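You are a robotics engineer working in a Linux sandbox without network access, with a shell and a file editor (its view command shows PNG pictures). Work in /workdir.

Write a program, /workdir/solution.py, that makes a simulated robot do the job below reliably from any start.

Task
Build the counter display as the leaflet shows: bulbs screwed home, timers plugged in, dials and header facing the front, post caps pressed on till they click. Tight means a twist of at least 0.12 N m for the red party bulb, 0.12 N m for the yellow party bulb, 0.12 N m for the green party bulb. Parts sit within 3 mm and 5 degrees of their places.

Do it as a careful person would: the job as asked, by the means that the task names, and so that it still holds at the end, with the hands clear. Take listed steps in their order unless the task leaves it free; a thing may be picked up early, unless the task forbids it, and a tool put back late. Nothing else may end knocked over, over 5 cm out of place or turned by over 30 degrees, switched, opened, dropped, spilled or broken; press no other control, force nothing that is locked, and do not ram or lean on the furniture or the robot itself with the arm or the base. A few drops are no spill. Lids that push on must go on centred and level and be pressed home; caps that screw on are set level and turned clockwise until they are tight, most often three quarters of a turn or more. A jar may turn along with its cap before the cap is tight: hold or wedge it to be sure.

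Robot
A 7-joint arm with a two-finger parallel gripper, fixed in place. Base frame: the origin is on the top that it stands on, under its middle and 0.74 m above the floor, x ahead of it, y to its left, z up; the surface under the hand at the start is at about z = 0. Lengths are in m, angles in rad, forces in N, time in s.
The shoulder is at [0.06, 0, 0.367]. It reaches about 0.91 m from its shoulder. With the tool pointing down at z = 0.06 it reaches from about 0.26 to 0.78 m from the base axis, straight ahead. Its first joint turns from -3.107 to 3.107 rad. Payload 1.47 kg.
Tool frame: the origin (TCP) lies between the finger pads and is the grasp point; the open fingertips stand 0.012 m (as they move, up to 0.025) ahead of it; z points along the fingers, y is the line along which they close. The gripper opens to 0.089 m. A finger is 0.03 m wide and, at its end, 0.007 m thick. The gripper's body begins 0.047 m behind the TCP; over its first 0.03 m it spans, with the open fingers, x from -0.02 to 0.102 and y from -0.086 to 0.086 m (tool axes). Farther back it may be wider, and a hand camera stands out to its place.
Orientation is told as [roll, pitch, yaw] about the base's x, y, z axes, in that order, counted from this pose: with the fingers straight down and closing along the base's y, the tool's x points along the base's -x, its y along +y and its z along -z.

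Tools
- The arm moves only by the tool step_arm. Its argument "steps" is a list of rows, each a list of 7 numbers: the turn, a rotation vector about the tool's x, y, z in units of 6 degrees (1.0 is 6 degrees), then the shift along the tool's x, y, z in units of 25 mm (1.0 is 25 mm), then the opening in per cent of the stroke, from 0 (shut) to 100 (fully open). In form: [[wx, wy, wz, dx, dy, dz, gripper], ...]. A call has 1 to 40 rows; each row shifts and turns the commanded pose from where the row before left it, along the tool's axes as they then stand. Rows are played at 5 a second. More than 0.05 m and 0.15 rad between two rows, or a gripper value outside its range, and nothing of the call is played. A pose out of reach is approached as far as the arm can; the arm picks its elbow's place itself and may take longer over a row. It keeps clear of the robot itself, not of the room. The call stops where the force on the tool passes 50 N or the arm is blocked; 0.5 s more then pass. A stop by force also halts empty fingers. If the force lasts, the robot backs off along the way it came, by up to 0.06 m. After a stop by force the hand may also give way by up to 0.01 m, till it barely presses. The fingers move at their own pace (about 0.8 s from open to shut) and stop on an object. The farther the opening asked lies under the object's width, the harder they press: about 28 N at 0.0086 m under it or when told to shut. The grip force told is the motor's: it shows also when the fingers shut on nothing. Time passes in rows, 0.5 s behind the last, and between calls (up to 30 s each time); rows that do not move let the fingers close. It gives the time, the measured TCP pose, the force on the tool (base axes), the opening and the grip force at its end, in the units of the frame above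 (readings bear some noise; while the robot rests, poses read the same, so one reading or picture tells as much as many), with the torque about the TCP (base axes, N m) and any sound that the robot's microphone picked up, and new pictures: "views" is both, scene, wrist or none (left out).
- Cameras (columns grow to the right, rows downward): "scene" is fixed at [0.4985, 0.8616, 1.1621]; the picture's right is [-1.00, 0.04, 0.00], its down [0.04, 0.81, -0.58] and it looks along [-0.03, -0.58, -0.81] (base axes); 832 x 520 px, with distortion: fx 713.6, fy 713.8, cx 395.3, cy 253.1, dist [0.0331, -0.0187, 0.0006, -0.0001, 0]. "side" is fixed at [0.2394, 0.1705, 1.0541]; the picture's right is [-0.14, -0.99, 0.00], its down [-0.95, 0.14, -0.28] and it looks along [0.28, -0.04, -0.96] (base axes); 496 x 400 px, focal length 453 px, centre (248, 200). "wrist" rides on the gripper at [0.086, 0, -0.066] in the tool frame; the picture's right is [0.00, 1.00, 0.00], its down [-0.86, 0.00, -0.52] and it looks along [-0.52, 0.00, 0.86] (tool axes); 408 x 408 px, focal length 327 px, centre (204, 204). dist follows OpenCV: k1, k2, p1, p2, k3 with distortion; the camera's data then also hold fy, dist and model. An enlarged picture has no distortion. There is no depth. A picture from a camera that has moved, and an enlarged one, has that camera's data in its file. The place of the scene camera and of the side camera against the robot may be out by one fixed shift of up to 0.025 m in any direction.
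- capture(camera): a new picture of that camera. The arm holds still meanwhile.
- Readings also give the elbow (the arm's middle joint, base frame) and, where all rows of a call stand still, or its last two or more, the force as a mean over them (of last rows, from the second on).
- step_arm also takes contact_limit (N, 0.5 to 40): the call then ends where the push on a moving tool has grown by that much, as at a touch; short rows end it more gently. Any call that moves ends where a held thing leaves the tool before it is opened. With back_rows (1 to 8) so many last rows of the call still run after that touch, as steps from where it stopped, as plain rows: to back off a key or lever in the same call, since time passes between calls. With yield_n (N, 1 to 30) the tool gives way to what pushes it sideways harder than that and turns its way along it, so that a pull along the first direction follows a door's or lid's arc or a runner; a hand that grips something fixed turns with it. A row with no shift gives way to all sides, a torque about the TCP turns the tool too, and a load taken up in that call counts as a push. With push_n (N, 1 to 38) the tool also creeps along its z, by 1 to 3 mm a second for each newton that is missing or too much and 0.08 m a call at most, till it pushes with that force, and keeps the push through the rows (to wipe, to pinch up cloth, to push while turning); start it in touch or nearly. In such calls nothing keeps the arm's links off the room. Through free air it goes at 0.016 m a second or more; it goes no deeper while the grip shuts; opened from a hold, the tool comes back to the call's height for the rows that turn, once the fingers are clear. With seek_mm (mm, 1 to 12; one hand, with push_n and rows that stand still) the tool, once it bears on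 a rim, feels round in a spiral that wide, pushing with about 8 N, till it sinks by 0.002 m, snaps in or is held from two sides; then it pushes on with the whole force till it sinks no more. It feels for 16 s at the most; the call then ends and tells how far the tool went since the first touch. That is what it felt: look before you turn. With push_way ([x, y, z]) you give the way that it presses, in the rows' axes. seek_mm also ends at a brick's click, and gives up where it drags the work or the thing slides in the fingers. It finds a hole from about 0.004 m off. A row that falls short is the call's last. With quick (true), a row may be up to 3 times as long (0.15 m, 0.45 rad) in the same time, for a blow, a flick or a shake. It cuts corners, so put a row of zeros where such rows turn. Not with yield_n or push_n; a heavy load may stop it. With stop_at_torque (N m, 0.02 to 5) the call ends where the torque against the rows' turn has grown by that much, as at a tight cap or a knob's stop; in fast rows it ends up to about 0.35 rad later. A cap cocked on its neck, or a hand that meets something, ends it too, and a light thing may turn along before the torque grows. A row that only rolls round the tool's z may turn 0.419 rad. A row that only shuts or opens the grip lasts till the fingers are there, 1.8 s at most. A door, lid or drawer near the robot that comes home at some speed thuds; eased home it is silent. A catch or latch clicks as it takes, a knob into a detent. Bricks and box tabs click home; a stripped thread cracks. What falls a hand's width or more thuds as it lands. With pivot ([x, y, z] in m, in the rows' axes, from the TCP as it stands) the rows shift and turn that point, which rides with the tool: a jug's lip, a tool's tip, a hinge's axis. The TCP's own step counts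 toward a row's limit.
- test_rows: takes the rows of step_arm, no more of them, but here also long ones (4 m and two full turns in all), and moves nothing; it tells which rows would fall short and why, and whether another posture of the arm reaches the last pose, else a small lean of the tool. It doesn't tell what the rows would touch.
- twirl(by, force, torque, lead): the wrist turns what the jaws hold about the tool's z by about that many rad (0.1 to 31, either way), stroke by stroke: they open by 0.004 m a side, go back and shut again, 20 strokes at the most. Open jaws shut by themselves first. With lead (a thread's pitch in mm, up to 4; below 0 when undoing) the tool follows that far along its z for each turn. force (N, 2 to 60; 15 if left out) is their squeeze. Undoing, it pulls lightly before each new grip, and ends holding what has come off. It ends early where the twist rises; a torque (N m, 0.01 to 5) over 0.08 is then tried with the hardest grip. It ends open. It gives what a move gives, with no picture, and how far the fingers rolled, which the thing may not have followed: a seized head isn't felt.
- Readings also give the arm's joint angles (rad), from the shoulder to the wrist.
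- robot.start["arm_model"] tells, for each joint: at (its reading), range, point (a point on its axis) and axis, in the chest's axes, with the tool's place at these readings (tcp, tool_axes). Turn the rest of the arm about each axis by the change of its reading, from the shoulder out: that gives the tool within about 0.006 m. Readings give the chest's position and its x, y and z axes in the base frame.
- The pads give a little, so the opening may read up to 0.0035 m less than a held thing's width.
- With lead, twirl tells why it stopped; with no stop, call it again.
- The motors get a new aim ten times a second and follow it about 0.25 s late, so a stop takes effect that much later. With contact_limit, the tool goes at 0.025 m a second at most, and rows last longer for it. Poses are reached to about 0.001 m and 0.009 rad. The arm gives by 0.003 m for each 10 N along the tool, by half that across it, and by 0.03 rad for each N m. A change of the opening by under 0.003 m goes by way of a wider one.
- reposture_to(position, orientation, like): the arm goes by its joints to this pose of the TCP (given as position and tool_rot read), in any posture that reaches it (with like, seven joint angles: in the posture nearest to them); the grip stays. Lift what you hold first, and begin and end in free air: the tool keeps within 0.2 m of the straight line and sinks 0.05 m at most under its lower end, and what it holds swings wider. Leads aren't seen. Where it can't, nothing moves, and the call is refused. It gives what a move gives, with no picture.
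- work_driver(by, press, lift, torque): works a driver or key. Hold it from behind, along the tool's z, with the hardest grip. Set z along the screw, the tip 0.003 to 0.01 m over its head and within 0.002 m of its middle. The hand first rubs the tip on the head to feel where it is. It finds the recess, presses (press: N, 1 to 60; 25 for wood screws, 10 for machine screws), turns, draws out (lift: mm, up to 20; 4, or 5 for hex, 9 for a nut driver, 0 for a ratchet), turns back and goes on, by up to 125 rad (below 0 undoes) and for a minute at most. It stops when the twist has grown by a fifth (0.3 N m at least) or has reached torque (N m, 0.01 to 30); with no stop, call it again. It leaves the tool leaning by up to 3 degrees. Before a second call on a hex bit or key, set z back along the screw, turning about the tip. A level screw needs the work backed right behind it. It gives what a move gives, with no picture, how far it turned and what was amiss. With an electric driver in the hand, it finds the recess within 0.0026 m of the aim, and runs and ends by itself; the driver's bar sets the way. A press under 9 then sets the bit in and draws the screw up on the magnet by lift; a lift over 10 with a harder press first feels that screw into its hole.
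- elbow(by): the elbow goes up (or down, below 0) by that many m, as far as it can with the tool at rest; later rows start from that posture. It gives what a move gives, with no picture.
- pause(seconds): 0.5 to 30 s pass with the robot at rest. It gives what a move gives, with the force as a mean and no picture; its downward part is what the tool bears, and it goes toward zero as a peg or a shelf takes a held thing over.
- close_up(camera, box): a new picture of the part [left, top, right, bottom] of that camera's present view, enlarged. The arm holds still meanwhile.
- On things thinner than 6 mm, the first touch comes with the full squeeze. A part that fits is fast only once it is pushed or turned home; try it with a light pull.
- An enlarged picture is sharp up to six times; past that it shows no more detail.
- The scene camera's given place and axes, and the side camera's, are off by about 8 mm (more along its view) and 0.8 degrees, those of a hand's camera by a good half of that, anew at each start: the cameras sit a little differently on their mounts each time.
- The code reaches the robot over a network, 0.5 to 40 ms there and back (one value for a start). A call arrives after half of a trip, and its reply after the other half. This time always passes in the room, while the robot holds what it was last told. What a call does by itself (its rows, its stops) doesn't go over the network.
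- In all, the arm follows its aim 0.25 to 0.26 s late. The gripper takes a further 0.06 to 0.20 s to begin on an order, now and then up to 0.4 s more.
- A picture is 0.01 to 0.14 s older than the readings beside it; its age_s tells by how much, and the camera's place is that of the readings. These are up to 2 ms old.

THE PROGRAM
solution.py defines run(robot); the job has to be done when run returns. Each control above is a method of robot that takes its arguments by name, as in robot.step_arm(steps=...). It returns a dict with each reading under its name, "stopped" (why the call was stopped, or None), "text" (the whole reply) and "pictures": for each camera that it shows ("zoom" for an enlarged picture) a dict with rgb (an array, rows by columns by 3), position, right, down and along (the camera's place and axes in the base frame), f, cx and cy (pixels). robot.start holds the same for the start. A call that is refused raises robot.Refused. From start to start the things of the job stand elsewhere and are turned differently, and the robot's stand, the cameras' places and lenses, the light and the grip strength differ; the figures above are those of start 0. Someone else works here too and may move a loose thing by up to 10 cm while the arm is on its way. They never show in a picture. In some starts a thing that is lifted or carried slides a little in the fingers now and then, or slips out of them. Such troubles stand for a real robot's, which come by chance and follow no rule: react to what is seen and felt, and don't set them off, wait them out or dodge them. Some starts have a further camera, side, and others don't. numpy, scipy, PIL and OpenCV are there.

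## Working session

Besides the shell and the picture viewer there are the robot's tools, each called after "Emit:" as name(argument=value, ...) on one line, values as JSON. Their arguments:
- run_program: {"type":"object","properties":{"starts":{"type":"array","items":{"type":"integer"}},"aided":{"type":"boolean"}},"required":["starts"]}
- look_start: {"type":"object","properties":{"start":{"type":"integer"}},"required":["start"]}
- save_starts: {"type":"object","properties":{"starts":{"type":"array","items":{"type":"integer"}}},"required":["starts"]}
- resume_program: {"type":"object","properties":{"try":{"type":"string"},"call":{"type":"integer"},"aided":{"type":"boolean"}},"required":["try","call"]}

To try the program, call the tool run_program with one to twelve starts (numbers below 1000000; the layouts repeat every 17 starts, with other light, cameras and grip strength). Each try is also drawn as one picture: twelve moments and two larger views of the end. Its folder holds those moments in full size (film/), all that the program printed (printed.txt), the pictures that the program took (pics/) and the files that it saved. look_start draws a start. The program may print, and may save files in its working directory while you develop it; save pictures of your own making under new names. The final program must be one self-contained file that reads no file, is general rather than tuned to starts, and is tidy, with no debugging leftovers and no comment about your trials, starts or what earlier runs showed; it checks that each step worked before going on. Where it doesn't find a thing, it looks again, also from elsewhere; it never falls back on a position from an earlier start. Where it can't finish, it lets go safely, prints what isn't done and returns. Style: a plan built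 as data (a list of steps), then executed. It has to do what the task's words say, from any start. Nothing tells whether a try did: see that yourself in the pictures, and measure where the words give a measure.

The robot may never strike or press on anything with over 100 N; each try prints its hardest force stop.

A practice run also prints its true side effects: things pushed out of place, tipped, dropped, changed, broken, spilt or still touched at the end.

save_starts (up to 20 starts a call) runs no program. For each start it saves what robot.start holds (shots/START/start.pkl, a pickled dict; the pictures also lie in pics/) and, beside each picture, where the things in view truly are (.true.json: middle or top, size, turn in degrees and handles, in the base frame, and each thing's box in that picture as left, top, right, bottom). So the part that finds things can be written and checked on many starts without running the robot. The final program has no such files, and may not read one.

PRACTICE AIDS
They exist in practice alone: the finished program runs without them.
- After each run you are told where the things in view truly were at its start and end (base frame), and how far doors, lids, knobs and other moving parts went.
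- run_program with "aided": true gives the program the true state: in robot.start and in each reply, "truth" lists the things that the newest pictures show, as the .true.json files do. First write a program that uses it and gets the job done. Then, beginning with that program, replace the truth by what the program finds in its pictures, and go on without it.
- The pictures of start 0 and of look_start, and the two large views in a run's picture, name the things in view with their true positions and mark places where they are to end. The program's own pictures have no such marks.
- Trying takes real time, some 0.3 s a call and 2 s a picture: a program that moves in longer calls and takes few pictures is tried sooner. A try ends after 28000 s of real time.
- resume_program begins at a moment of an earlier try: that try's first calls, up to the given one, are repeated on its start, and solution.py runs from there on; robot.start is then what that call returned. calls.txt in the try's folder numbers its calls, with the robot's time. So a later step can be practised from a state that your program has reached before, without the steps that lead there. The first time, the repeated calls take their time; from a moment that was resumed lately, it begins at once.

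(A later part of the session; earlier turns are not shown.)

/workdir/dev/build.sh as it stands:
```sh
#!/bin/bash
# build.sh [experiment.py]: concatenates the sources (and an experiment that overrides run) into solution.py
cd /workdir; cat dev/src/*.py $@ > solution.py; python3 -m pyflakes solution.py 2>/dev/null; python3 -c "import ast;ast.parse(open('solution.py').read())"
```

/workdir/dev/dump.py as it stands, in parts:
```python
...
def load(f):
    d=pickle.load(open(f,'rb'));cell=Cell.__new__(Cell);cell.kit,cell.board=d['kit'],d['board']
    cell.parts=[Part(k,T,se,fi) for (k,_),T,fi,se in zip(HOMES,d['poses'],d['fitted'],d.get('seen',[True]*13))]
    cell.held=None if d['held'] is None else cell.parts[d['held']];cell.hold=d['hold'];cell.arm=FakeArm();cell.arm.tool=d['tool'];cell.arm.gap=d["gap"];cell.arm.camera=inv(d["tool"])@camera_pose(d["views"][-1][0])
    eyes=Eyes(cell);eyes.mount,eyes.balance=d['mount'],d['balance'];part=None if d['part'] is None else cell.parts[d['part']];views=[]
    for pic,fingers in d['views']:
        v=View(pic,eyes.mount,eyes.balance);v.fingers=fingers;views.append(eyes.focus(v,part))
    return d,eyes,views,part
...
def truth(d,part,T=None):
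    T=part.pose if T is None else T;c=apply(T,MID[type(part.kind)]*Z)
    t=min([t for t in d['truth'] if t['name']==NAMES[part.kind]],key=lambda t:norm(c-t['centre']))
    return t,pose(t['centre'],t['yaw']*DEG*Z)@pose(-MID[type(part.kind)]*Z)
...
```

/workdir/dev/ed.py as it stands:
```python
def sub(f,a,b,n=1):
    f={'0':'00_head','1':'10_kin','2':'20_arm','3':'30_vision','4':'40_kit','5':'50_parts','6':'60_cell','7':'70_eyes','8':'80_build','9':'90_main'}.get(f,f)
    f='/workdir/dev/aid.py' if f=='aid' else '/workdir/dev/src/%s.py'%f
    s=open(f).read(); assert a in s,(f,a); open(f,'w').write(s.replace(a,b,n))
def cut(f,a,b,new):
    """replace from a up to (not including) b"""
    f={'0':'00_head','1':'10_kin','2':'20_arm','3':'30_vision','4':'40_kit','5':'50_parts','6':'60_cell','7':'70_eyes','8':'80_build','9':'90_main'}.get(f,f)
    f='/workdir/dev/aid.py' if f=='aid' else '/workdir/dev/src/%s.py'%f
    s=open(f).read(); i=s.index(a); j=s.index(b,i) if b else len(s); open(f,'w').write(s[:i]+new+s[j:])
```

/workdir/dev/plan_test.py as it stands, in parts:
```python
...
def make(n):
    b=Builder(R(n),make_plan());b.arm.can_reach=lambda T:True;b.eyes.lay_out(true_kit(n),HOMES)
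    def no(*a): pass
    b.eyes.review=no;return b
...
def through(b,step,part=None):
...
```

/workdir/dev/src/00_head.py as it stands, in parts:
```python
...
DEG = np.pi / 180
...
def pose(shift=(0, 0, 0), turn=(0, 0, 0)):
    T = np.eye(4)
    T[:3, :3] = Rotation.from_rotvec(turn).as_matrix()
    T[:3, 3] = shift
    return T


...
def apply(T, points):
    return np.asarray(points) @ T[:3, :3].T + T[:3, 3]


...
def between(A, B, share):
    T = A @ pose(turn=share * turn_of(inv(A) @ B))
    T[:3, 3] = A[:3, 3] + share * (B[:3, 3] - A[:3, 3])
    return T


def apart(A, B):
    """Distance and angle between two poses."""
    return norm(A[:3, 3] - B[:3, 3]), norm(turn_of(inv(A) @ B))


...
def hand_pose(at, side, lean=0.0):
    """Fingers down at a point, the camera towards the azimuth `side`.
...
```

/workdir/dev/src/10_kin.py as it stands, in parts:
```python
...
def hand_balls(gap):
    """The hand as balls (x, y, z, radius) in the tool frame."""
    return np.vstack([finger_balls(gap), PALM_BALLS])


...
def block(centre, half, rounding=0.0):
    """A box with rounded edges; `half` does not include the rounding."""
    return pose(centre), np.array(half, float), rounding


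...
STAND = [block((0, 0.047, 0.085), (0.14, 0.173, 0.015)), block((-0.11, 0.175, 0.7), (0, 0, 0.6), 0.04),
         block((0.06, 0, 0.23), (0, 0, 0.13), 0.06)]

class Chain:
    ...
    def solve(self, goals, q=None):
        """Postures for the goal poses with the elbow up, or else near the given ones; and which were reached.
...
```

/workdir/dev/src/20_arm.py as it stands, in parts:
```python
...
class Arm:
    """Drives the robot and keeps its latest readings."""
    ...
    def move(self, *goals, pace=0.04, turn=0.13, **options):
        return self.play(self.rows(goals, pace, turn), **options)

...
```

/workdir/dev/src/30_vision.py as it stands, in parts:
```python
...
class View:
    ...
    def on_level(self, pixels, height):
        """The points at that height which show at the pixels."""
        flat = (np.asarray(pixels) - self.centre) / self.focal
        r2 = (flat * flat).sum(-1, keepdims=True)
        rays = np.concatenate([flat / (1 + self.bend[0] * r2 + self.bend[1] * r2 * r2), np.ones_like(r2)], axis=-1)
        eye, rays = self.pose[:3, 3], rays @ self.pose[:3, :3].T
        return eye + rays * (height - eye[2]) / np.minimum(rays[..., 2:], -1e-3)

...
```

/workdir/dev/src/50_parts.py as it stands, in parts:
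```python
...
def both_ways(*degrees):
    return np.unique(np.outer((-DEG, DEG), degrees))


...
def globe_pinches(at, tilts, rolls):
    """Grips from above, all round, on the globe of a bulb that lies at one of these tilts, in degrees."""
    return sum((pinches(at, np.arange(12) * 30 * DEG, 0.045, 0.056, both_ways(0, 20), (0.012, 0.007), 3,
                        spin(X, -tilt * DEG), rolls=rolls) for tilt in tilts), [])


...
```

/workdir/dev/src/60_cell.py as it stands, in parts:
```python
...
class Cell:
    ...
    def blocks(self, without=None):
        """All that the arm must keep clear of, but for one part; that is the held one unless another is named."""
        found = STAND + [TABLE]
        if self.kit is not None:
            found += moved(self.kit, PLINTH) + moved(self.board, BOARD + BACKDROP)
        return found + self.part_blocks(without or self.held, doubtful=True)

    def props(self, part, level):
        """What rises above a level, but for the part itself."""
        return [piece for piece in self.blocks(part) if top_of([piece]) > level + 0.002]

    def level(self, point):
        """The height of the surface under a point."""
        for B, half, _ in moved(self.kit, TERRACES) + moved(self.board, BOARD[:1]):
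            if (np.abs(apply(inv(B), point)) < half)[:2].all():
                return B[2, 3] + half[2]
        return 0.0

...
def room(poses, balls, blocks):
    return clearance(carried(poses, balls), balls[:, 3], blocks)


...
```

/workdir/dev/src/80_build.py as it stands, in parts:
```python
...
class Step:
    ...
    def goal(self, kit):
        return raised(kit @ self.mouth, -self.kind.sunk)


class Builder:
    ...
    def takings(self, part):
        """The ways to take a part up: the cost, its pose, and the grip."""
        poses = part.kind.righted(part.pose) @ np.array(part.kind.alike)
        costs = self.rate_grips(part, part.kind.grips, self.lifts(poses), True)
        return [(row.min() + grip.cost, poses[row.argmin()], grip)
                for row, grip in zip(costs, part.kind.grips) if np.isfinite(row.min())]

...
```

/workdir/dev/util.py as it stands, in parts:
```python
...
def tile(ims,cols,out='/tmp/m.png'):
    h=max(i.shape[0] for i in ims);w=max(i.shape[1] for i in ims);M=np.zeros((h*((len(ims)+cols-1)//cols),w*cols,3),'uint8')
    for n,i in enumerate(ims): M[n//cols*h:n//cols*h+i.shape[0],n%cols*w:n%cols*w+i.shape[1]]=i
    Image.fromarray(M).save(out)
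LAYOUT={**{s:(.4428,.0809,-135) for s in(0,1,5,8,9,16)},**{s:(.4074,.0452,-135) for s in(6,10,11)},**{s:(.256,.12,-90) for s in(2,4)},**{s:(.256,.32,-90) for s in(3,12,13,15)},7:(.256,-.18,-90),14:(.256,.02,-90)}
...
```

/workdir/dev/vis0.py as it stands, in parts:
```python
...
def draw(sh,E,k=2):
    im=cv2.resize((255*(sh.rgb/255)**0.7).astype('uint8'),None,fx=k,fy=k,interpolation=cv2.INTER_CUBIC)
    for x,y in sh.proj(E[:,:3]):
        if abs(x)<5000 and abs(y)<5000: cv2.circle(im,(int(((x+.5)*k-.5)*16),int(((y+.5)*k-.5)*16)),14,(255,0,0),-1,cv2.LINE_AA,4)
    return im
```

```bash
cd /workdir/dev && python3 - <<'EOF'
import pickle,numpy as np
d=pickle.load(open('/workdir/runs/043_start161/d0093_spot1.pkl','rb'))
open('exp_b.py','w').write('''
GOAL=np.array(%r);K=np.array(%r)
def run(robot):
    from PIL import Image
    arm=Arm(robot);T0=arm.tool
    print('from',1000*apply(inv(K),T0[:3,3]),'to',1000*apply(inv(K),GOAL[:3,3]),'turn',apart(T0,GOAL),'q',arm.q.tolist(),'gap',arm.gap);print((inv(K)@GOAL).round(2).tolist())
    arm.opening=0.060
    for i in range(7):
        if i: arm.move(between(T0,GOAL,i/6))
        r=robot.capture(camera='wrist');Image.fromarray(r['pictures']['wrist']['rgb']).save('w%%d.png'%%i)
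        print(i,1000*apply(inv(K),arm.tool[:3,3]),arm.q.tolist(),arm.stopped,[(1000*apply(inv(K),t['centre']),t['tilt']) for t in r['truth'] if 'yellow party' in t['name']])
'''%(d['tool'].tolist(),d['board'].tolist()))
EOF
bash build.sh dev/aid.py dev/exp_b.py
```

```text
(no output)
```

Emit:
resume_program(try="043_start161", call=91, aided=true)

```text
start 161: the program ran to its end; ended at 165 s after 13 calls; force stops 0; side effects: none; picture: runs/044_start161/film.png
truly, at the start (base frame, m): grooved post middle [0.694, 0.289, 0.098], turned -135.0 degrees; grooved post middle [0.764, 0.218, 0.098], turned -135.0 degrees; header board middle [0.786, 0.296, 0.074], turned -45.0 degrees; red price ticket middle [0.697, 0.172, 0.027], turned -135.0 degrees; yellow price ticket middle [0.747, 0.123, 0.027], turned -135.0 degrees; green price ticket middle [0.648, 0.222, 0.027], turned -135.0 degrees; post cap middle [0.63, 0.331, 0.018], turned -135.0 degrees; post cap middle [0.581, 0.282, 0.018], turned -135.0 degrees; red party bulb middle [0.407, -0.209, 0.048], turned -111.0 degrees; yellow party bulb middle [0.277, -0.079, 0.048], turned 17.0 degrees; green party bulb middle [0.319, -0.142, 0.048], turned -135.0 degrees; dial timer middle [0.196, -0.193, 0.038], turned -50.0 degrees; dial timer middle [0.291, -0.277, 0.04], turned -135.0 degrees; display leaflet middle [0.683, -0.16, 0.133], turned -135.0 degrees; display kit board middle [0.492, 0.031, 0.019], turned -135.0 degrees; blue tape gun middle [0.117, -0.352, 0.029], turned -43.0 degrees
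truly, at the end (base frame, m): grooved post middle [0.694, 0.289, 0.098], turned -135.0 degrees; grooved post middle [0.764, 0.218, 0.098], turned -135.0 degrees; header board middle [0.786, 0.296, 0.074], turned -45.0 degrees; red price ticket middle [0.697, 0.172, 0.027], turned -135.0 degrees; yellow price ticket middle [0.747, 0.123, 0.027], turned -135.0 degrees; green price ticket middle [0.648, 0.222, 0.027], turned -135.0 degrees; post cap middle [0.63, 0.332, 0.018], turned -135.0 degrees; post cap middle [0.581, 0.282, 0.018], turned -135.0 degrees; red party bulb middle [0.497, 0.128, 0.083], turned -72.0 degrees; yellow party bulb middle [0.139, -0.008, 0.017], turned -144.0 degrees; green party bulb middle [0.319, -0.142, 0.048], turned -135.0 degrees; dial timer middle [0.196, -0.193, 0.038], turned -50.0 degrees; dial timer middle [0.291, -0.277, 0.04], turned -135.0 degrees; display plinth middle [0.443, 0.081, 0.04], turned -135.0 degrees; display kit board middle [0.492, 0.031, 0.019], turned -135.0 degrees; blue tape gun middle [0.117, -0.352, 0.029], turned -43.0 degrees
from [216.8   4.7 175.9] to [215.9   5.5 128.3] turn (np.float64(0.04764425184988335), np.float64(0.015074812513675385)) q [-0.23, -0.305, -0.002, 2.812, -0.141, 0.876, -0.33] gap 0.0601
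[[-0.81, 0.54, 0.22, 0.22], [0.52, 0.84, -0.14, 0.01], [-0.27, -0.0, -0.96, 0.13], [0.0, 0.0, 0.0, 1.0]]
0 [216.8   4.7 175.9] [-0.23, -0.305, -0.002, 2.812, -0.141, 0.876, -0.33] None [(array([230.5,  -4. ,  48. ]), 0)]
1 [216.6   4.9 169. ] [-0.23, -0.279, 0.0, 2.813, -0.148, 0.85, -0.325] None [(array([230.5,  -4. ,  48. ]), 0)]
2 [215.1   4.9 160.9] [-0.23, -0.248, 0.002, 2.817, -0.152, 0.815, -0.316] None [(array([230.5,  -4. ,  48. ]), 0)]
3 [216.4   4.8 152. ] [-0.234, -0.213, 0.0, 2.819, -0.159, 0.785, -0.314] None [(array([230.5,  -4. ,  48. ]), 0)]
4 [215.5   5.8 143.4] [-0.236, -0.183, 0.0, 2.827, -0.168, 0.74, -0.305] None [(array([208.6, -27.3,  49. ]), 163)]
5 [216.5   5.4 136.3] [-0.237, -0.15, -0.002, 2.826, -0.175, 0.717, -0.307] None [(array([230.5, -91.7,  25. ]), 71)]
6 [216.    5.9 128.3] [-0.241, -0.119, -0.002, 2.827, -0.182, 0.682, -0.293] None [(array([ 277.9, -151.8,   17. ]), 73)]
```

```bash
cd /workdir/dev && export OMP_NUM_THREADS=1 && bash build.sh && cat > plan_map.py <<'EOF'
"""map of where a lying part can be recovered from: plan_map.py STEP LAYOUT"""
from plan_test import *
i=int(sys.argv[1]);rng=np.random.default_rng(0)
for n in map(int,sys.argv[2:]):
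    b=make(n);plan=b.plan;print('layout',n)
    for s,p in zip(plan[:i],b.cell.parts): p.pose=s.goal(b.cell.kit);p.fitted=True;s.state='done'
    step=plan[i];p=b.cell.parts[i];keep=[q.pose for q in b.cell.parts]
    for y in np.arange(.27,-.19,-.04):
        row=''
        for x in np.arange(.08,.46,.04):
            for q,T in zip(b.cell.parts,keep): q.pose=T
            at=apply(b.cell.kit,(x,y,0));lev=b.cell.level(at)
            for _ in range(30):
                p.pose=pose((*at[:2],lev),rng.uniform(0,7)*Z)@step.kind.rests[1][1]
                if room(p.pose[None],p.kind.balls,b.cell.props(p,lev))[0]>0: break
            else: row+=' #';continue
            step.part=p;r=through(b,step)[0];row+=' X' if 'FAIL' in r or 'LOOP' in r else ' %d'%len(r)
        print('%4d'%round(1000*y),row,flush=True)
EOF
(python3 plan_map.py 1 8 4 7 > /tmp/a.txt &) ; python3 plan_map.py 1 6 3 14 > /tmp/b.txt; sleep 5; paste /tmp/a.txt /tmp/b.txt
```

```text
layout 8	layout 6
 270  # # # # 2 1 1 1 1 1	 270  # # # # 2 1 1 1 1 1
 230  1 1 1 1 1 1 1 1 1 #	 230  1 1 1 1 1 1 1 1 1 #
 190  1 1 1 1 # 1 # # # #	 190  1 1 1 1 # 1 # # # #
 150  1 1 1 1 # # # # # #	 150  1 1 1 1 # # # # # #
 110  2 1 2 1 1 1 # # # #	 110  2 1 2 1 1 1 # # # #
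  70  1 # 1 # # # # # # #	  70  1 # 1 # # # # # # #
  30  # # # # 1 1 # # # #	  30  # # # # 1 1 # # # #
 -10  # 1 1 # # # # # # #	 -10  # 1 1 # # # # # # #
 -50  # 1 1 # # 1 1 # 1 #	 -50  # 1 1 # # 1 1 # 1 #
 -90  # # # # 1 1 X X X #	 -90  # # # # 1 X X 2 1 #
-130  1 1 1 1 1 X X X X X	-130  1 1 1 1 X X X X X 2
-170  1 1 1 1 X X X X X X	-170  1 1 2 X X X X X X 1
layout 4	layout 3
 270  # # # # 2 1 1 1 1 1	 270  # # # # 2 1 1 1 1 1
 230  1 2 1 1 1 1 1 1 1 #	 230  1 2 1 1 1 1 1 1 1 #
 190  1 1 1 1 # 1 # # # #	 190  1 1 1 1 # 1 # # # #
 150  1 1 1 1 # # # # # #	 150  1 1 1 1 # # # # # #
 110  1 1 1 1 1 1 # # # #	 110  1 1 1 1 1 1 # # # #
  70  1 # 1 # # # # # # #	  70  1 # 1 # # # # # # #
  30  # # # # 1 1 # # # #	  30  # # # # 1 1 # # # #
 -10  # 1 1 # # # # # # #	 -10  # 1 1 # # # # # # #
 -50  # 1 1 # # 1 1 # 1 #	 -50  # 1 1 # # 1 1 # 1 #
 -90  # # # # 1 1 1 1 1 #	 -90  # # # # 1 2 2 2 2 #
-130  X X X X X 2 1 1 1 2	-130  2 X X X X X X X X X
-170  X # X X X 1 1 1 1 1	-170  2 X X X X X # X X X
layout 7	layout 14
 270  # # # # 2 1 1 2 1 1	 270  # # # # 2 1 1 1 1 1
 230  1 1 2 1 1 1 1 1 1 #	 230  1 1 1 1 1 1 1 1 1 #
 190  1 1 1 1 # 1 # # # #	 190  1 1 1 1 # 1 # # # #
 150  1 1 1 1 # # # # # #	 150  1 1 1 1 # # # # # #
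 110  1 1 1 1 1 1 # # # #	 110  1 1 1 1 1 1 # # # #
  70  1 # 1 # # # # # # #	  70  1 # 1 # # # # # # #
  30  # # # # 1 1 # # # #	  30  # # # # 1 1 # # # #
 -10  # 1 1 # # # # # # #	 -10  # 1 1 # # # # # # #
 -50  # 1 1 # # 1 1 # 1 #	 -50  # 1 1 # # 1 1 # 1 #
 -90  # # # # 1 1 1 1 1 #	 -90  # # # # 1 1 1 1 1 #
-130  1 1 1 1 1 1 1 1 1 1	-130  X X 1 1 1 1 1 1 1 1
-170  1 1 1 1 1 1 1 1 1 1	-170  X X X 2 1 1 1 1 1 1
```

```bash
cd /workdir/dev && export OMP_NUM_THREADS=1 && sed -i 's/0.045, 0.056, both_ways(0, 20), (0.012, 0.007), 3,/0.045, 0.056, both_ways(0, 20, 40, 58), (0.012, 0.007), 3,/' src/50_parts.py && bash build.sh && sed -i 's/np.arange(.27,-.19,-.04)/np.arange(-.07,-.2,-.02)/' plan_map.py && (python3 plan_map.py 1 8 4 > /tmp/a.txt &) ; python3 plan_map.py 1 6 3 > /tmp/b.txt; sleep 8; paste /tmp/a.txt /tmp/b.txt; ls ../runs/043_start161/*.pkl | tail -22 | head -12
```

```text
layout 8	layout 6
 -70  # # # # 1 1 1 1 2 #	 -70  # # # # 1 1 1 1 1 #
 -90  # # # # 1 1 X X X #	 -90  # # # # 1 X X 1 2 #
-110  # # # # # # # # # X	-110  # # # # # # # # # 1
-130  1 1 1 1 1 X X X X X	-130  1 1 1 1 X X X X 1 1
-150  1 1 1 2 2 X X X X X	-150  1 1 2 X X X X X X 1
-170  1 1 1 1 1 X X X X X	-170  1 1 1 X X X X X X 1
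-190  1 1 1 1 X X # X X X	-190  1 2 1 X X # X X X X
layout 4	layout 3
 -70  # # # # 1 1 1 1 1 #	 -70  # # # # 1 1 1 1 1 #
 -90  # # # # 1 1 1 1 1 #	 -90  # # # # 1 2 2 1 1 #
-110  # # # # # # # # # 1	-110  # # # # # # # # # X
-130  X X X X X 1 1 1 1 1	-130  2 X X X X X X X X X
-150  X X X X X 1 1 1 1 1	-150  2 X X X X X X X X X
-170  X # X X X 1 1 1 1 1	-170  1 X X X X X # X X X
-190  X # X X X 2 1 1 1 1	-190  2 X X X X X # X X X
../runs/043_start161/d0112_spot1.pkl
../runs/043_start161/d0114_spot1.pkl
../runs/043_start161/d0116_spot1.pkl
../runs/043_start161/d0118_spot1.pkl
../runs/043_start161/d0120_spot1.pkl
../runs/043_start161/d0122_spot1.pkl
../runs/043_start161/d0124_spot1.pkl
../runs/043_start161/d0126_spot1.pkl
../runs/043_start161/d0128_spot1.pkl
../runs/043_start161/d0133_spot2.pkl
../runs/043_start161/d0140_hold2.pkl
../runs/043_start161/d0183_confirm2.pkl
```

```bash
cd /workdir/dev && export OMP_NUM_THREADS=1 && cat > /tmp/v.py <<'EOF'
from dump import *
from plan_test import make,through
d,eyes,views,part=load('/workdir/runs/043_start161/d0128_spot1.pkl')
tile([draw(views[0],[(part.kind.outline,part.pose)],2)],1)
b=make(8);b.cell.kit=d['kit'];b.cell.board=d['board']
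for p,T,f in zip(b.cell.parts,d['poses'],d['fitted']): p.pose=T;p.fitted=f
p=b.cell.parts[1];print(p.place,b.arm.chain.low,b.arm.chain.high)
for side in (0,180):
  for lean in (20,30,40,50,60,70,80):
    T=hand_pose(p.place,side*DEG,(1 if side else -1)*lean*DEG)@pose(-0.01*Z)
    q,ok=b.arm.chain.solve(T[None]);B=b.cell.blocks(p);r=[room(T[None],hand_balls(.056),[k])[0] for k in B]
    print(side,lean,T[:3,2],ok,q[0],[(i,round(1000*x)) for i,x in enumerate(r) if x<.003])
EOF
PYTHONPATH=.:$PYTHONPATH python3 /tmp/v.py
```

```text
[0.13 0.01 0.02] [-3.05 -2.02 -3.05 -0.05 -3.05 -1.66 -3.05] [3.05 2.06 3.05 3.16 3.05 3.11 3.05]
0 20 [-0.34  0.   -0.94] [ True] [-0.02  0.24  0.06  3.22  0.02  0.03  0.03] [(0, -9), (2, -13)]
0 30 [-0.5   0.   -0.87] [ True] [ 0.02  0.28  0.03  3.08  0.06  0.3  -0.01] [(0, 1), (14, -3)]
0 40 [-0.64  0.   -0.77] [ True] [ 0.03  0.39  0.01  2.92  0.04  0.53 -0.  ] [(14, -19), (15, 0)]
0 50 [-0.77  0.   -0.64] [ True] [ 0.02  0.52  0.01  2.77  0.03  0.73 -0.  ] [(3, -14), (14, -19), (15, -23)]
0 60 [-0.87  0.   -0.5 ] [ True] [0.02 0.66 0.01 2.61 0.02 0.92 0.  ] [(3, -36), (14, -10), (15, -8)]
0 70 [-0.94  0.   -0.34] [ True] [0.02 0.81 0.   2.45 0.02 1.11 0.  ] [(3, -57), (6, -5), (8, -21), (14, -12), (15, -7)]
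0 80 [-0.98  0.   -0.17] [ True] [0.02 0.97 0.   2.29 0.02 1.29 0.  ] [(3, -76), (6, -45), (8, -48), (11, 3), (13, -11), (14, -28), (15, -4)]
180 20 [-0.34  0.   -0.94] [False] [-0.02  0.24  0.06  3.22  0.02  0.03 -3.12] [(0, -15), (2, -67)]
180 30 [-0.5   0.   -0.87] [False] [0.02 0.28 0.03 3.08 0.06 0.3  3.13] [(0, -4), (2, -47)]
180 40 [-0.64  0.   -0.77] [False] [0.03 0.39 0.01 2.92 0.04 0.53 3.14] [(2, -25)]
180 50 [-0.77  0.   -0.64] [False] [0.02 0.52 0.01 2.77 0.03 0.73 3.14] [(2, -3)]
180 60 [-0.87  0.   -0.5 ] [False] [ 0.02  0.66  0.01  2.61  0.02  0.92 -3.14] [(14, -8)]
180 70 [-0.94  0.   -0.34] [False] [ 0.02  0.81  0.    2.45  0.02  1.11 -3.14] [(3, -2), (6, -5), (8, -21), (14, -16), (15, -11)]
180 80 [-0.98  0.   -0.17] [False] [ 0.02  0.97  0.    2.29  0.02  1.29 -3.14] [(3, -20), (6, -45), (8, -48), (11, 3), (13, -11), (14, -28), (15, -22)]
```

View /tmp/m.png

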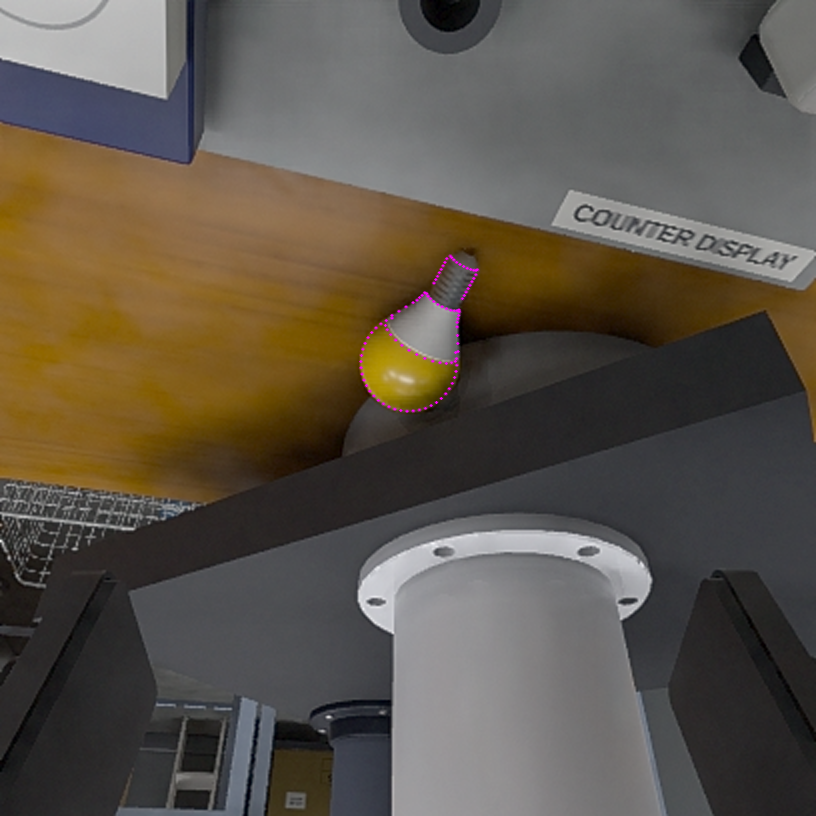

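```bash
cd /workdir/dev && export OMP_NUM_THREADS=1 && sed -i 's/np.arange(12) \* 30 \* DEG, 0.045, 0.056, both_ways(0, 20, 40, 58), (0.012, 0.007), 3,/np.arange(18) * 20 * DEG, 0.045, 0.056, both_ways(0, 18, 31, 45), (0.012, 0.006), 3,/' src/50_parts.py && bash build.sh && (python3 plan_map.py 1 8 4 > /tmp/a.txt &) ; python3 plan_map.py 1 6 3 > /tmp/b.txt; sleep 8; paste /tmp/a.txt /tmp/b.txt; cat > /tmp/v.py <<'EOF'
from dump import *
from plan_test import make,through
d,eyes,views,part=load('/workdir/runs/043_start161/d0128_spot1.pkl')
b=make(8);b.cell.kit=d['kit'];b.cell.board=d['board']
for p,T,f in zip(b.cell.parts,d['poses'],d['fitted']): p.pose=T;p.fitted=f
p=b.cell.parts[1]
print(len(b.takings(p)),through(b,b.plan[1])[0])
v=views[0]
for z in (0,.01,.02): print(z,[v.on_level(np.array(px)/2,z)[:2].round(3).tolist() for px in ((343,450),(365,402),(470,342),(560,331),(650,346))])
EOF
PYTHONPATH=.:$PYTHONPATH python3 /tmp/v.py
```

```text
layout 8	layout 6
 -70  # # # # 1 1 1 1 2 #	 -70  # # # # 1 2 2 1 1 #
 -90  # # # # 1 1 2 X X #	 -90  # # # # 1 X X 1 1 #
-110  # # # # # # # # # X	-110  # # # # # # # # # 1
-130  1 1 1 1 1 X X X X X	-130  1 1 1 1 X X X X 1 1
-150  1 1 2 2 2 X X X X X	-150  1 1 2 2 X X X X X 1
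-170  1 1 1 1 2 X X X X X	-170  1 1 1 X X X X X X 1
-190  1 1 1 1 X X # X X X	-190  1 2 1 X X # X X X X
layout 4	layout 3
 -70  # # # # 1 1 1 1 1 #	 -70  # # # # 1 1 1 1 1 #
 -90  # # # # 1 1 1 1 1 #	 -90  # # # # 1 2 1 1 1 #
-110  # # # # # # # # # 1	-110  # # # # # # # # # X
-130  X X X X X 1 1 1 1 1	-130  2 X X X X X X X X X
-150  X X X X X 1 1 1 1 1	-150  1 X X X X X X X X X
-170  X # X X X 1 1 1 1 1	-170  1 X X X X X # X X X
	-190  2 X X X X X # X X X
0 ['FAIL']
0 [[0.063, 0.09], [0.094, 0.054], [0.107, -0.015], [0.092, -0.055], [0.06, -0.09]]
0.01 [[0.074, 0.081], [0.104, 0.047], [0.117, -0.019], [0.102, -0.057], [0.072, -0.09]]
0.02 [[0.086, 0.073], [0.114, 0.04], [0.126, -0.023], [0.112, -0.059], [0.083, -0.091]]
```

```bash
cd /workdir/dev && export OMP_NUM_THREADS=1 && cat > /tmp/e1.py <<'EOF'
from ed import *
sub('5',"np.arange(18) * 20 * DEG, 0.045, 0.056, both_ways(0, 18, 31, 45), (0.012, 0.006), 3,","np.arange(12) * 30 * DEG, 0.045, 0.056, both_ways(0, 18, 33), (0.012, 0.007), 3,")
sub('1',"         block((0.06, 0, 0.23), (0, 0, 0.13), 0.06)]","         block((0.06, 0, 0.23), (0, 0, 0.13), 0.06), block((0, 0, 0), (0, 0, 0), 0.11)]")
EOF
PYTHONPATH=.:$PYTHONPATH python3 /tmp/e1.py && bash build.sh; grep -n "cap" ../runs/043_start167/printed.txt | head -44 | cut -c1-150; cat > /tmp/v.py <<'EOF'
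from dump import *
ims=[]
for f in sorted(glob.glob('/workdir/runs/043_start167/d00*study11.pkl'))[:1]+sorted(glob.glob('/workdir/runs/042_start144/d00*study11.pkl'))[:1]:
    d,eyes,views,part=load(f)
    for v in views: ims.append(draw(v,[(part.kind.outline,truth(d,part)[1])],1.5))
tile(ims,3)
EOF
PYTHONPATH=.:$PYTHONPATH python3 /tmp/v.py
```

```text
14: spot 17 post cap False err [  6.6 -20.2  -0. ] yaw 27 tilt 0.0/0 sup 0.02 n 1
15: spot 17 post cap True err [-0.5 -2.1 -0. ] yaw 3 tilt 0.0/0 sup 0.82 n 36
22: spot 17 post cap False err [  6.6 -20.2  -0. ] yaw 27 tilt 0.0/0 sup 0.02 n 1
23: study 25 - 36 post cap False at [-310.  -22.   35.] views 3 err [  6.6 -20.2  -0. ] yaw 27 tilt 0.0/0 sup 0.06 n 8 cpu 5
24: study 36 - 45 post cap False at [-458.  -88.   35.] views 3 err [  6.6 -20.2  -0. ] yaw 27 tilt 0.0/0 sup 0.01 n 1 cpu 2
25: find 17 post cap False err [  6.6 -20.2  -0. ] yaw 27 tilt 0.0/0 cpu 6.9
26: spot 47 post cap False err [  6.6 -20.2  -0. ] yaw 27 tilt 0.0/0 sup 0.07 n 3
27: study 47 - 55 post cap False at [-380. -116.   35.] views 3 err [  6.6 -20.2  -0. ] yaw 27 tilt 0.0/0 sup 0.03 n 4 cpu 3
28: find 47 post cap False err [  6.6 -20.2  -0. ] yaw 27 tilt 0.0/0 cpu 3.0
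29: spot 57 post cap False err [  6.6 -20.2  -0. ] yaw 27 tilt 0.0/0 sup 0.05 n 2
30: study 57 - 63 post cap False at [-321.  -97.   35.] views 3 err [  6.6 -20.2  -0. ] yaw 27 tilt 0.0/0 sup 0.06 n 8 cpu 3
31: study 63 - 69 post cap False at [-405. -168.   35.] views 3 err [  6.6 -20.2  -0. ] yaw 27 tilt 0.0/0 sup 0.02 n 1 cpu 6
32: find 57 post cap False err [  6.6 -20.2  -0. ] yaw 27 tilt 0.0/0 cpu 9.2
33: spot 71 post cap False err [  6.6 -20.2  -0. ] yaw 27 tilt 0.0/0 sup 0.00 n 0
34: study 71 - 79 post cap False at [-286.  -99.   35.] views 3 err [  6.6 -20.2  -0. ] yaw 27 tilt 0.0/0 sup 0.05 n 7 cpu 2
35: find 71 post cap False err [  6.6 -20.2  -0. ] yaw 27 tilt 0.0/0 cpu 1.7
36: spot 81 post cap False err [  6.6 -20.2  -0. ] yaw 27 tilt 0.0/0 sup 0.02 n 1
37: study 81 - 90 post cap False at [-434.  -32.   35.] views 3 err [  6.6 -20.2  -0. ] yaw 27 tilt 0.0/0 sup 0.05 n 4 cpu 4
38: find 81 post cap False err [  6.6 -20.2  -0. ] yaw 27 tilt 0.0/0 cpu 4.0
39: spot 95 post cap False err [  6.6 -20.2  -0. ] yaw 27 tilt 0.0/0 sup 0.13 n 5
40: study 95 - 101 post cap False at [ 180. -105.   35.] views 3 err [  6.6 -20.2  -0. ] yaw 27 tilt 0.0/0 sup 0.00 n 0 cpu 5
41: study 101 - 103 post cap False at [ 115. -103.   35.] views 1 err [  6.6 -20.2  -0. ] yaw 27 tilt 0.0/0 sup 0.00 n 0 cpu 0
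42: find 95 post cap False err [  6.6 -20.2  -0. ] yaw 27 tilt 0.0/0 cpu 5.9
43: spot 105 post cap False err [  6.6 -20.2  -0. ] yaw 27 tilt 0.0/0 sup 0.00 n 0
44: study 105 - 107 post cap False at [ 57. -89.  35.] views 1 err [  6.6 -20.2  -0. ] yaw 27 tilt 0.0/0 sup 0.00 n 0 cpu 0
45: study 107 - 109 post cap False at [-15. -88.  35.] views 1 err [  6.6 -20.2  -0. ] yaw 27 tilt 0.0/0 sup 0.00 n 0 cpu 0
46: find 105 post cap False err [  6.6 -20.2  -0. ] yaw 27 tilt 0.0/0 cpu 0.6
47: spot 111 post cap False err [  6.6 -20.2  -0. ] yaw 27 tilt 0.0/0 sup 0.00 n 0
48: study 111 - 117 post cap False at [ 236. -159.   35.] views 3 err [  6.6 -20.2  -0. ] yaw 27 tilt 0.0/0 sup 0.00 n 0 cpu 6
49: find 111 post cap False err [  6.6 -20.2  -0. ] yaw 27 tilt 0.0/0 cpu 5.8
50: spot 119 post cap False err [  6.6 -20.2  -0. ] yaw 27 tilt 0.0/0 sup 0.00 n 0
51: study 119 - 125 post cap False at [362. -86.  35.] views 3 err [  6.6 -20.2  -0. ] yaw 27 tilt 0.0/0 sup 0.00 n 0 cpu 3
52: study 125 - 131 post cap False at [324. -84.  35.] views 3 err [  6.6 -20.2  -0. ] yaw 27 tilt 0.0/0 sup 0.00 n 0 cpu 4
53: study 131 - 137 post cap False at [398. -86.  35.] views 3 err [  6.6 -20.2  -0. ] yaw 27 tilt 0.0/0 sup 0.00 n 0 cpu 4
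54: find 119 post cap False err [  6.6 -20.2  -0. ] yaw 27 tilt 0.0/0 cpu 10.6
184:== press on the left cap call 539 t=889
185: spot 542 post cap False err [  6.5 -20.3  -0. ] yaw 27 tilt 0.0/0 sup 0.20 n 9
186: study 542 - 548 post cap True at [-317.  -23.   35.] views 3 err [ 0.5 -0.6 -0. ] yaw 1 tilt 0.0/0 sup 0.66 n 91 cpu 5
187: find 542 post cap True err [ 0.5 -0.6 -0. ] yaw 1 tilt 0.0/0 cpu 4.9
189: spot 553 post cap True err [ 0.4 -1.1  0. ] yaw 1 tilt 0.0/0 sup 0.96 n 44
194:== press on the right cap call 567 t=934
196: spot 573 post cap True err [-0.2 -1.5  0.1] yaw 0 tilt 0.0/0 sup 1.00 n 46
```

View /tmp/m.png

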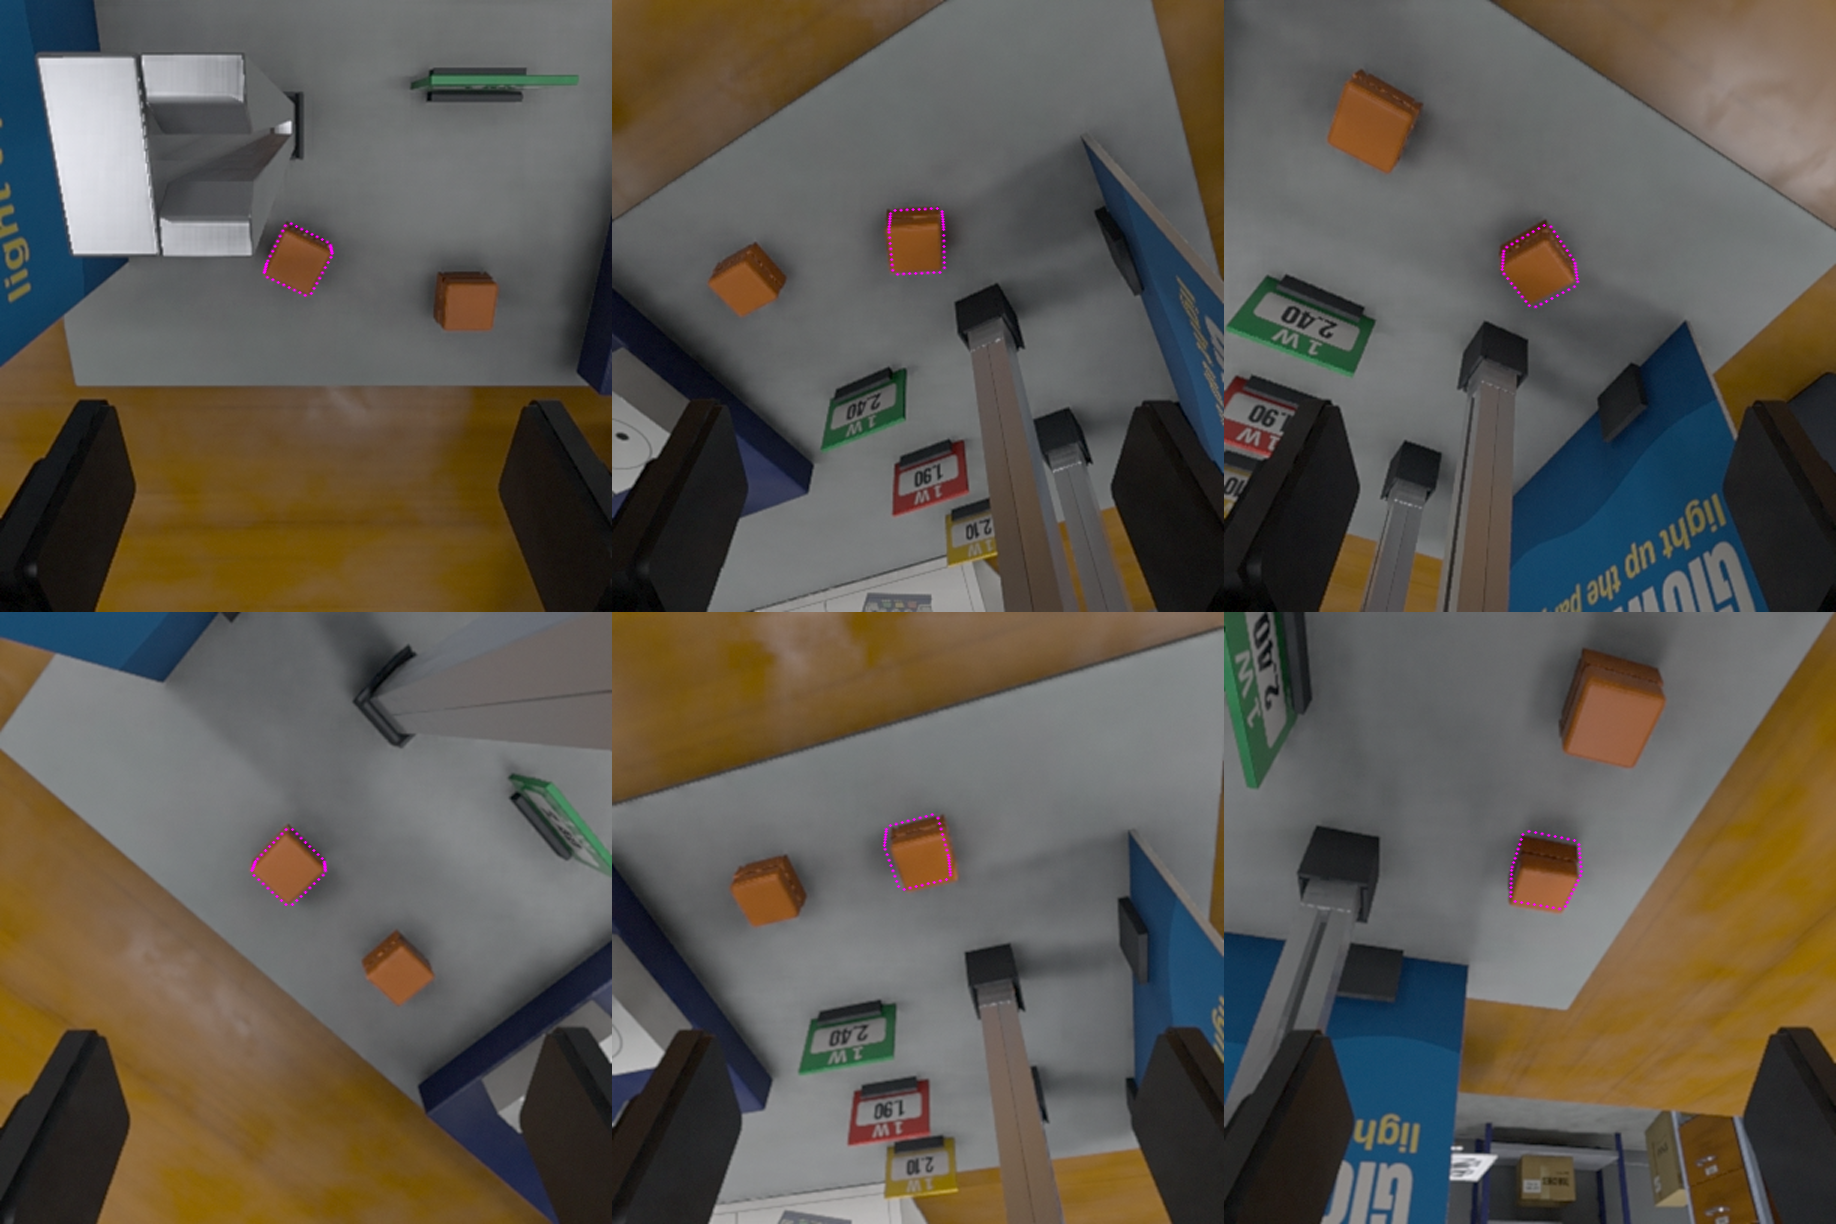

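```bash
cd /workdir/dev && cat src/30_vision.py | sed -n 150,281p; ls ../runs/0*/d*study*.pkl | wc -l; ls ../runs/0*/d*study*.pkl | cut -d/ -f3 | cut -c1-3 | uniq -c | tr '\n' ' '
```

```text
            corner = np.add(centre, a * (half[j] - rounding) * axes[j] + b * (half[k] - rounding) * axes[k])
            way = eye - corner
            if (a * way[j] > rounding) != (b * way[k] > rounding):
                outward = unit(np.cross(axes[i], way))
                outward *= np.sign(outward @ (a * axes[j] + b * axes[k]))
                middle, reach = corner + rounding * outward, (half[i] - rounding) * axes[i]
                count = int(np.clip(2 * half[i] / spacing, 2, 24))
                found.append(line(middle - reach, middle + reach, outward, mix, count, max(0.3 / count, 0.04), either))
    return np.vstack(found)


def edge_pixels(view, shape, T):
    """Pixels of the edges of a shape that stands at T in the camera's frame, and their outward normals."""
    at = view.pixels(apply(T, shape[:, :3]))
    along = view.pixels(apply(T, shape[:, :3] + 1e-4 * shape[:, 3:6])) - at
    outward = view.pixels(apply(T, shape[:, :3] + 1e-4 * shape[:, 6:9])) - at
    normals = unit(along[:, ::-1] * (1, -1))
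    return at, normals * np.sign((normals * outward).sum(1))[:, None]


def contrasts(view, shape, at, normals, reach):
    """How strong an edge of the right kind is at each offset along the normals."""
    step = max(0.5, reach / 16)
    count = int(np.ceil(reach / step)) + 4
    offsets = np.arange(-count, count + 1) * step
    spots = at[:, None, None] + offsets[:, None, None] * normals[:, None, None] \
        + np.array([-1.2, 0, 1.2])[:, None] * (normals[:, ::-1] * (1, -1))[:, None, None]
    colours = view.colours(spots).mean(2)
    slope = -gaussian_filter1d(np.einsum('nkc,nc->nk', colours, shape[:, 9:12]), 1.6, axis=1, order=1) / step
    slope = np.where(shape[:, 12:] > 0, np.abs(slope), slope) * view.inside(spots[:, :, 1])
    level = 12 + colours.mean((1, 2))[:, None]
    return offsets[3:-3], (slope * max(1, step) / level)[:, 3:-3]


def best_shift(view, shape, at, normals, reach, steps=14):
    """The shift of the whole outline, in pixels, that lays it best on the picture's edges, and how well."""
    step = max(1.0, reach / steps)
    span = np.arange(-reach, reach + step / 2, step)
    shifts = np.stack(np.meshgrid(span, span), -1).reshape(-1, 2)
    spots, across = at[:, None] + shifts, (1.0 + step / 2) * normals[:, None]
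    inner, outer = view.colours(spots - across), view.colours(spots + across)
    step_down = np.einsum('nkc,nc->nk', inner - outer, shape[:, 9:12]) / (12 + (inner + outer).mean(-1) / 2)
    step_down = np.where(shape[:, 12:] > 0, np.abs(step_down), step_down) * view.inside(spots)
    scores = np.clip(step_down, -0.1, 0.25).mean(0)
    return shifts[scores.argmax()], scores.max()


def match_edges(view, outline, T, reach, slide=0.0):
    """Visible edge points of a shape at T in the camera's frame, their matches in the picture, and which are good."""
    shape = outline(inv(T)[:3, 3])
    shape = shape[view.sees(apply(view.pose @ T, shape[:, :3]))]
    if len(shape) < 4:
        return np.zeros((0, 3)), np.zeros((0, 2)), np.zeros((0, 2)), np.zeros(0, bool)
    at, normals = edge_pixels(view, shape, T)
    scale = view.focal[0] / np.median(apply(T, shape[:, :3])[:, 2])
    if slide:
        at = at + best_shift(view, shape, at, normals, slide * scale)[0]
    offsets, strength = contrasts(view, shape, at, normals, max(1.5, reach * scale))
    peaks = (strength[:, 1:-1] >= strength[:, :-2]) & (strength[:, 1:-1] >= strength[:, 2:])
    best = (strength[:, 1:-1] * peaks * (1 - 0.5 * (offsets[1:-1] / offsets[-1]) ** 2)).argmax(1)
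    rows = np.arange(len(best))
    before, top, after = (strength[rows, best + i] for i in range(3))
    fraction = np.clip(0.5 * (before - after) / np.minimum(before - 2 * top + after, -1e-9), -0.5, 0.5)
    offset = offsets[best + 1] + fraction * (offsets[1] - offsets[0])
    return shape[:, :3], at + offset[:, None] * normals, normals, peaks[rows, best] & (top > 0.015)


@dataclass
class Fit:
    """Fitted parameters, the number of edges in view, and how many of them the pictures bear out."""
    values: np.ndarray
    tried: int
    count: int

    @property
    def support(self):
        return self.count / max(self.tried, 1)

    @property
    def merit(self):
        return self.count * self.support


def fit(terms, spread, reaches, slide=0.0):
    """Parameters, starting from zero with the given spread, that lay outlines on pictures.

    A term is a view, an outline, and a function from the parameters to the shape's pose in that camera's frame.
    """
    spread = np.array(spread, float)
    values, tweak = np.zeros(len(spread)), np.eye(len(spread)) * 1e-6
    for turn, reach in enumerate(reaches):
        matches = [match_edges(view, outline, place(values), reach, slide if turn == 0 else 0)
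                   for view, outline, place in terms]
        good = np.concatenate([match[3] for match in matches])
        metres = np.concatenate([apply(place(values), match[0])[:, 2] / view.focal[0]
                                 for (view, _, place), match in zip(terms, matches)])
        noise = np.hypot(0.3, 6e-5 / metres)

        def misses(trial):
            return np.concatenate([((view.pixels(apply(place(trial), points)) - found) * normals).sum(1)
                                   for (view, _, place), (points, found, normals, _) in zip(terms, matches)])

        miss = misses(values)
        slopes = np.array([misses(values + change) - miss for change in tweak]).T * 1e6
        step = np.zeros(len(spread))
        for softness in ((8, 3, 1, 1) if turn == 0 and slide else (2, 1, 1, 1)):
            strain = (miss + slopes @ step) / softness / (noise + 0.2 * reach / metres)
            weights = good / noise ** 2 / (1 + strain ** 2)
            normal = (slopes.T * weights) @ slopes + np.diag(spread ** -2)
            step = -np.linalg.solve(normal, (slopes.T * weights) @ miss + values / spread ** 2)
        values = values + step
    close = good & (np.abs(miss + slopes @ step) < 3 * noise)
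    return Fit(values, len(close), int(close.sum()))


def nudge(values):
    return pose(values[:3], values[3:6])


def fit_pose(views, outline, guess, shift, turn, reaches, slide=0.0, pivot=None):
    """The pose near the guess that fits the views; `shift` and `turn` are its spreads in the pivot's frame."""
    pivot = guess if pivot is None else pivot
    rest = inv(pivot) @ guess
    terms = [(view, outline, lambda values, seen=inv(view.pose) @ pivot: seen @ nudge(values) @ rest) for view in views]
    result = fit(terms, np.r_[np.broadcast_to(shift, 3), np.broadcast_to(turn, 3)], reaches, slide)
    return pivot @ nudge(result.values) @ rest, result


def ramp(values, low, high):
    return np.clip((values - low) / (high - low), 0, 1)


608
     28 020       4 021     109 022      50 023      19 026      18 029      16 030      72 031      28 033      36 034      12 036      50 037      12 040      88 042      66 043 
```

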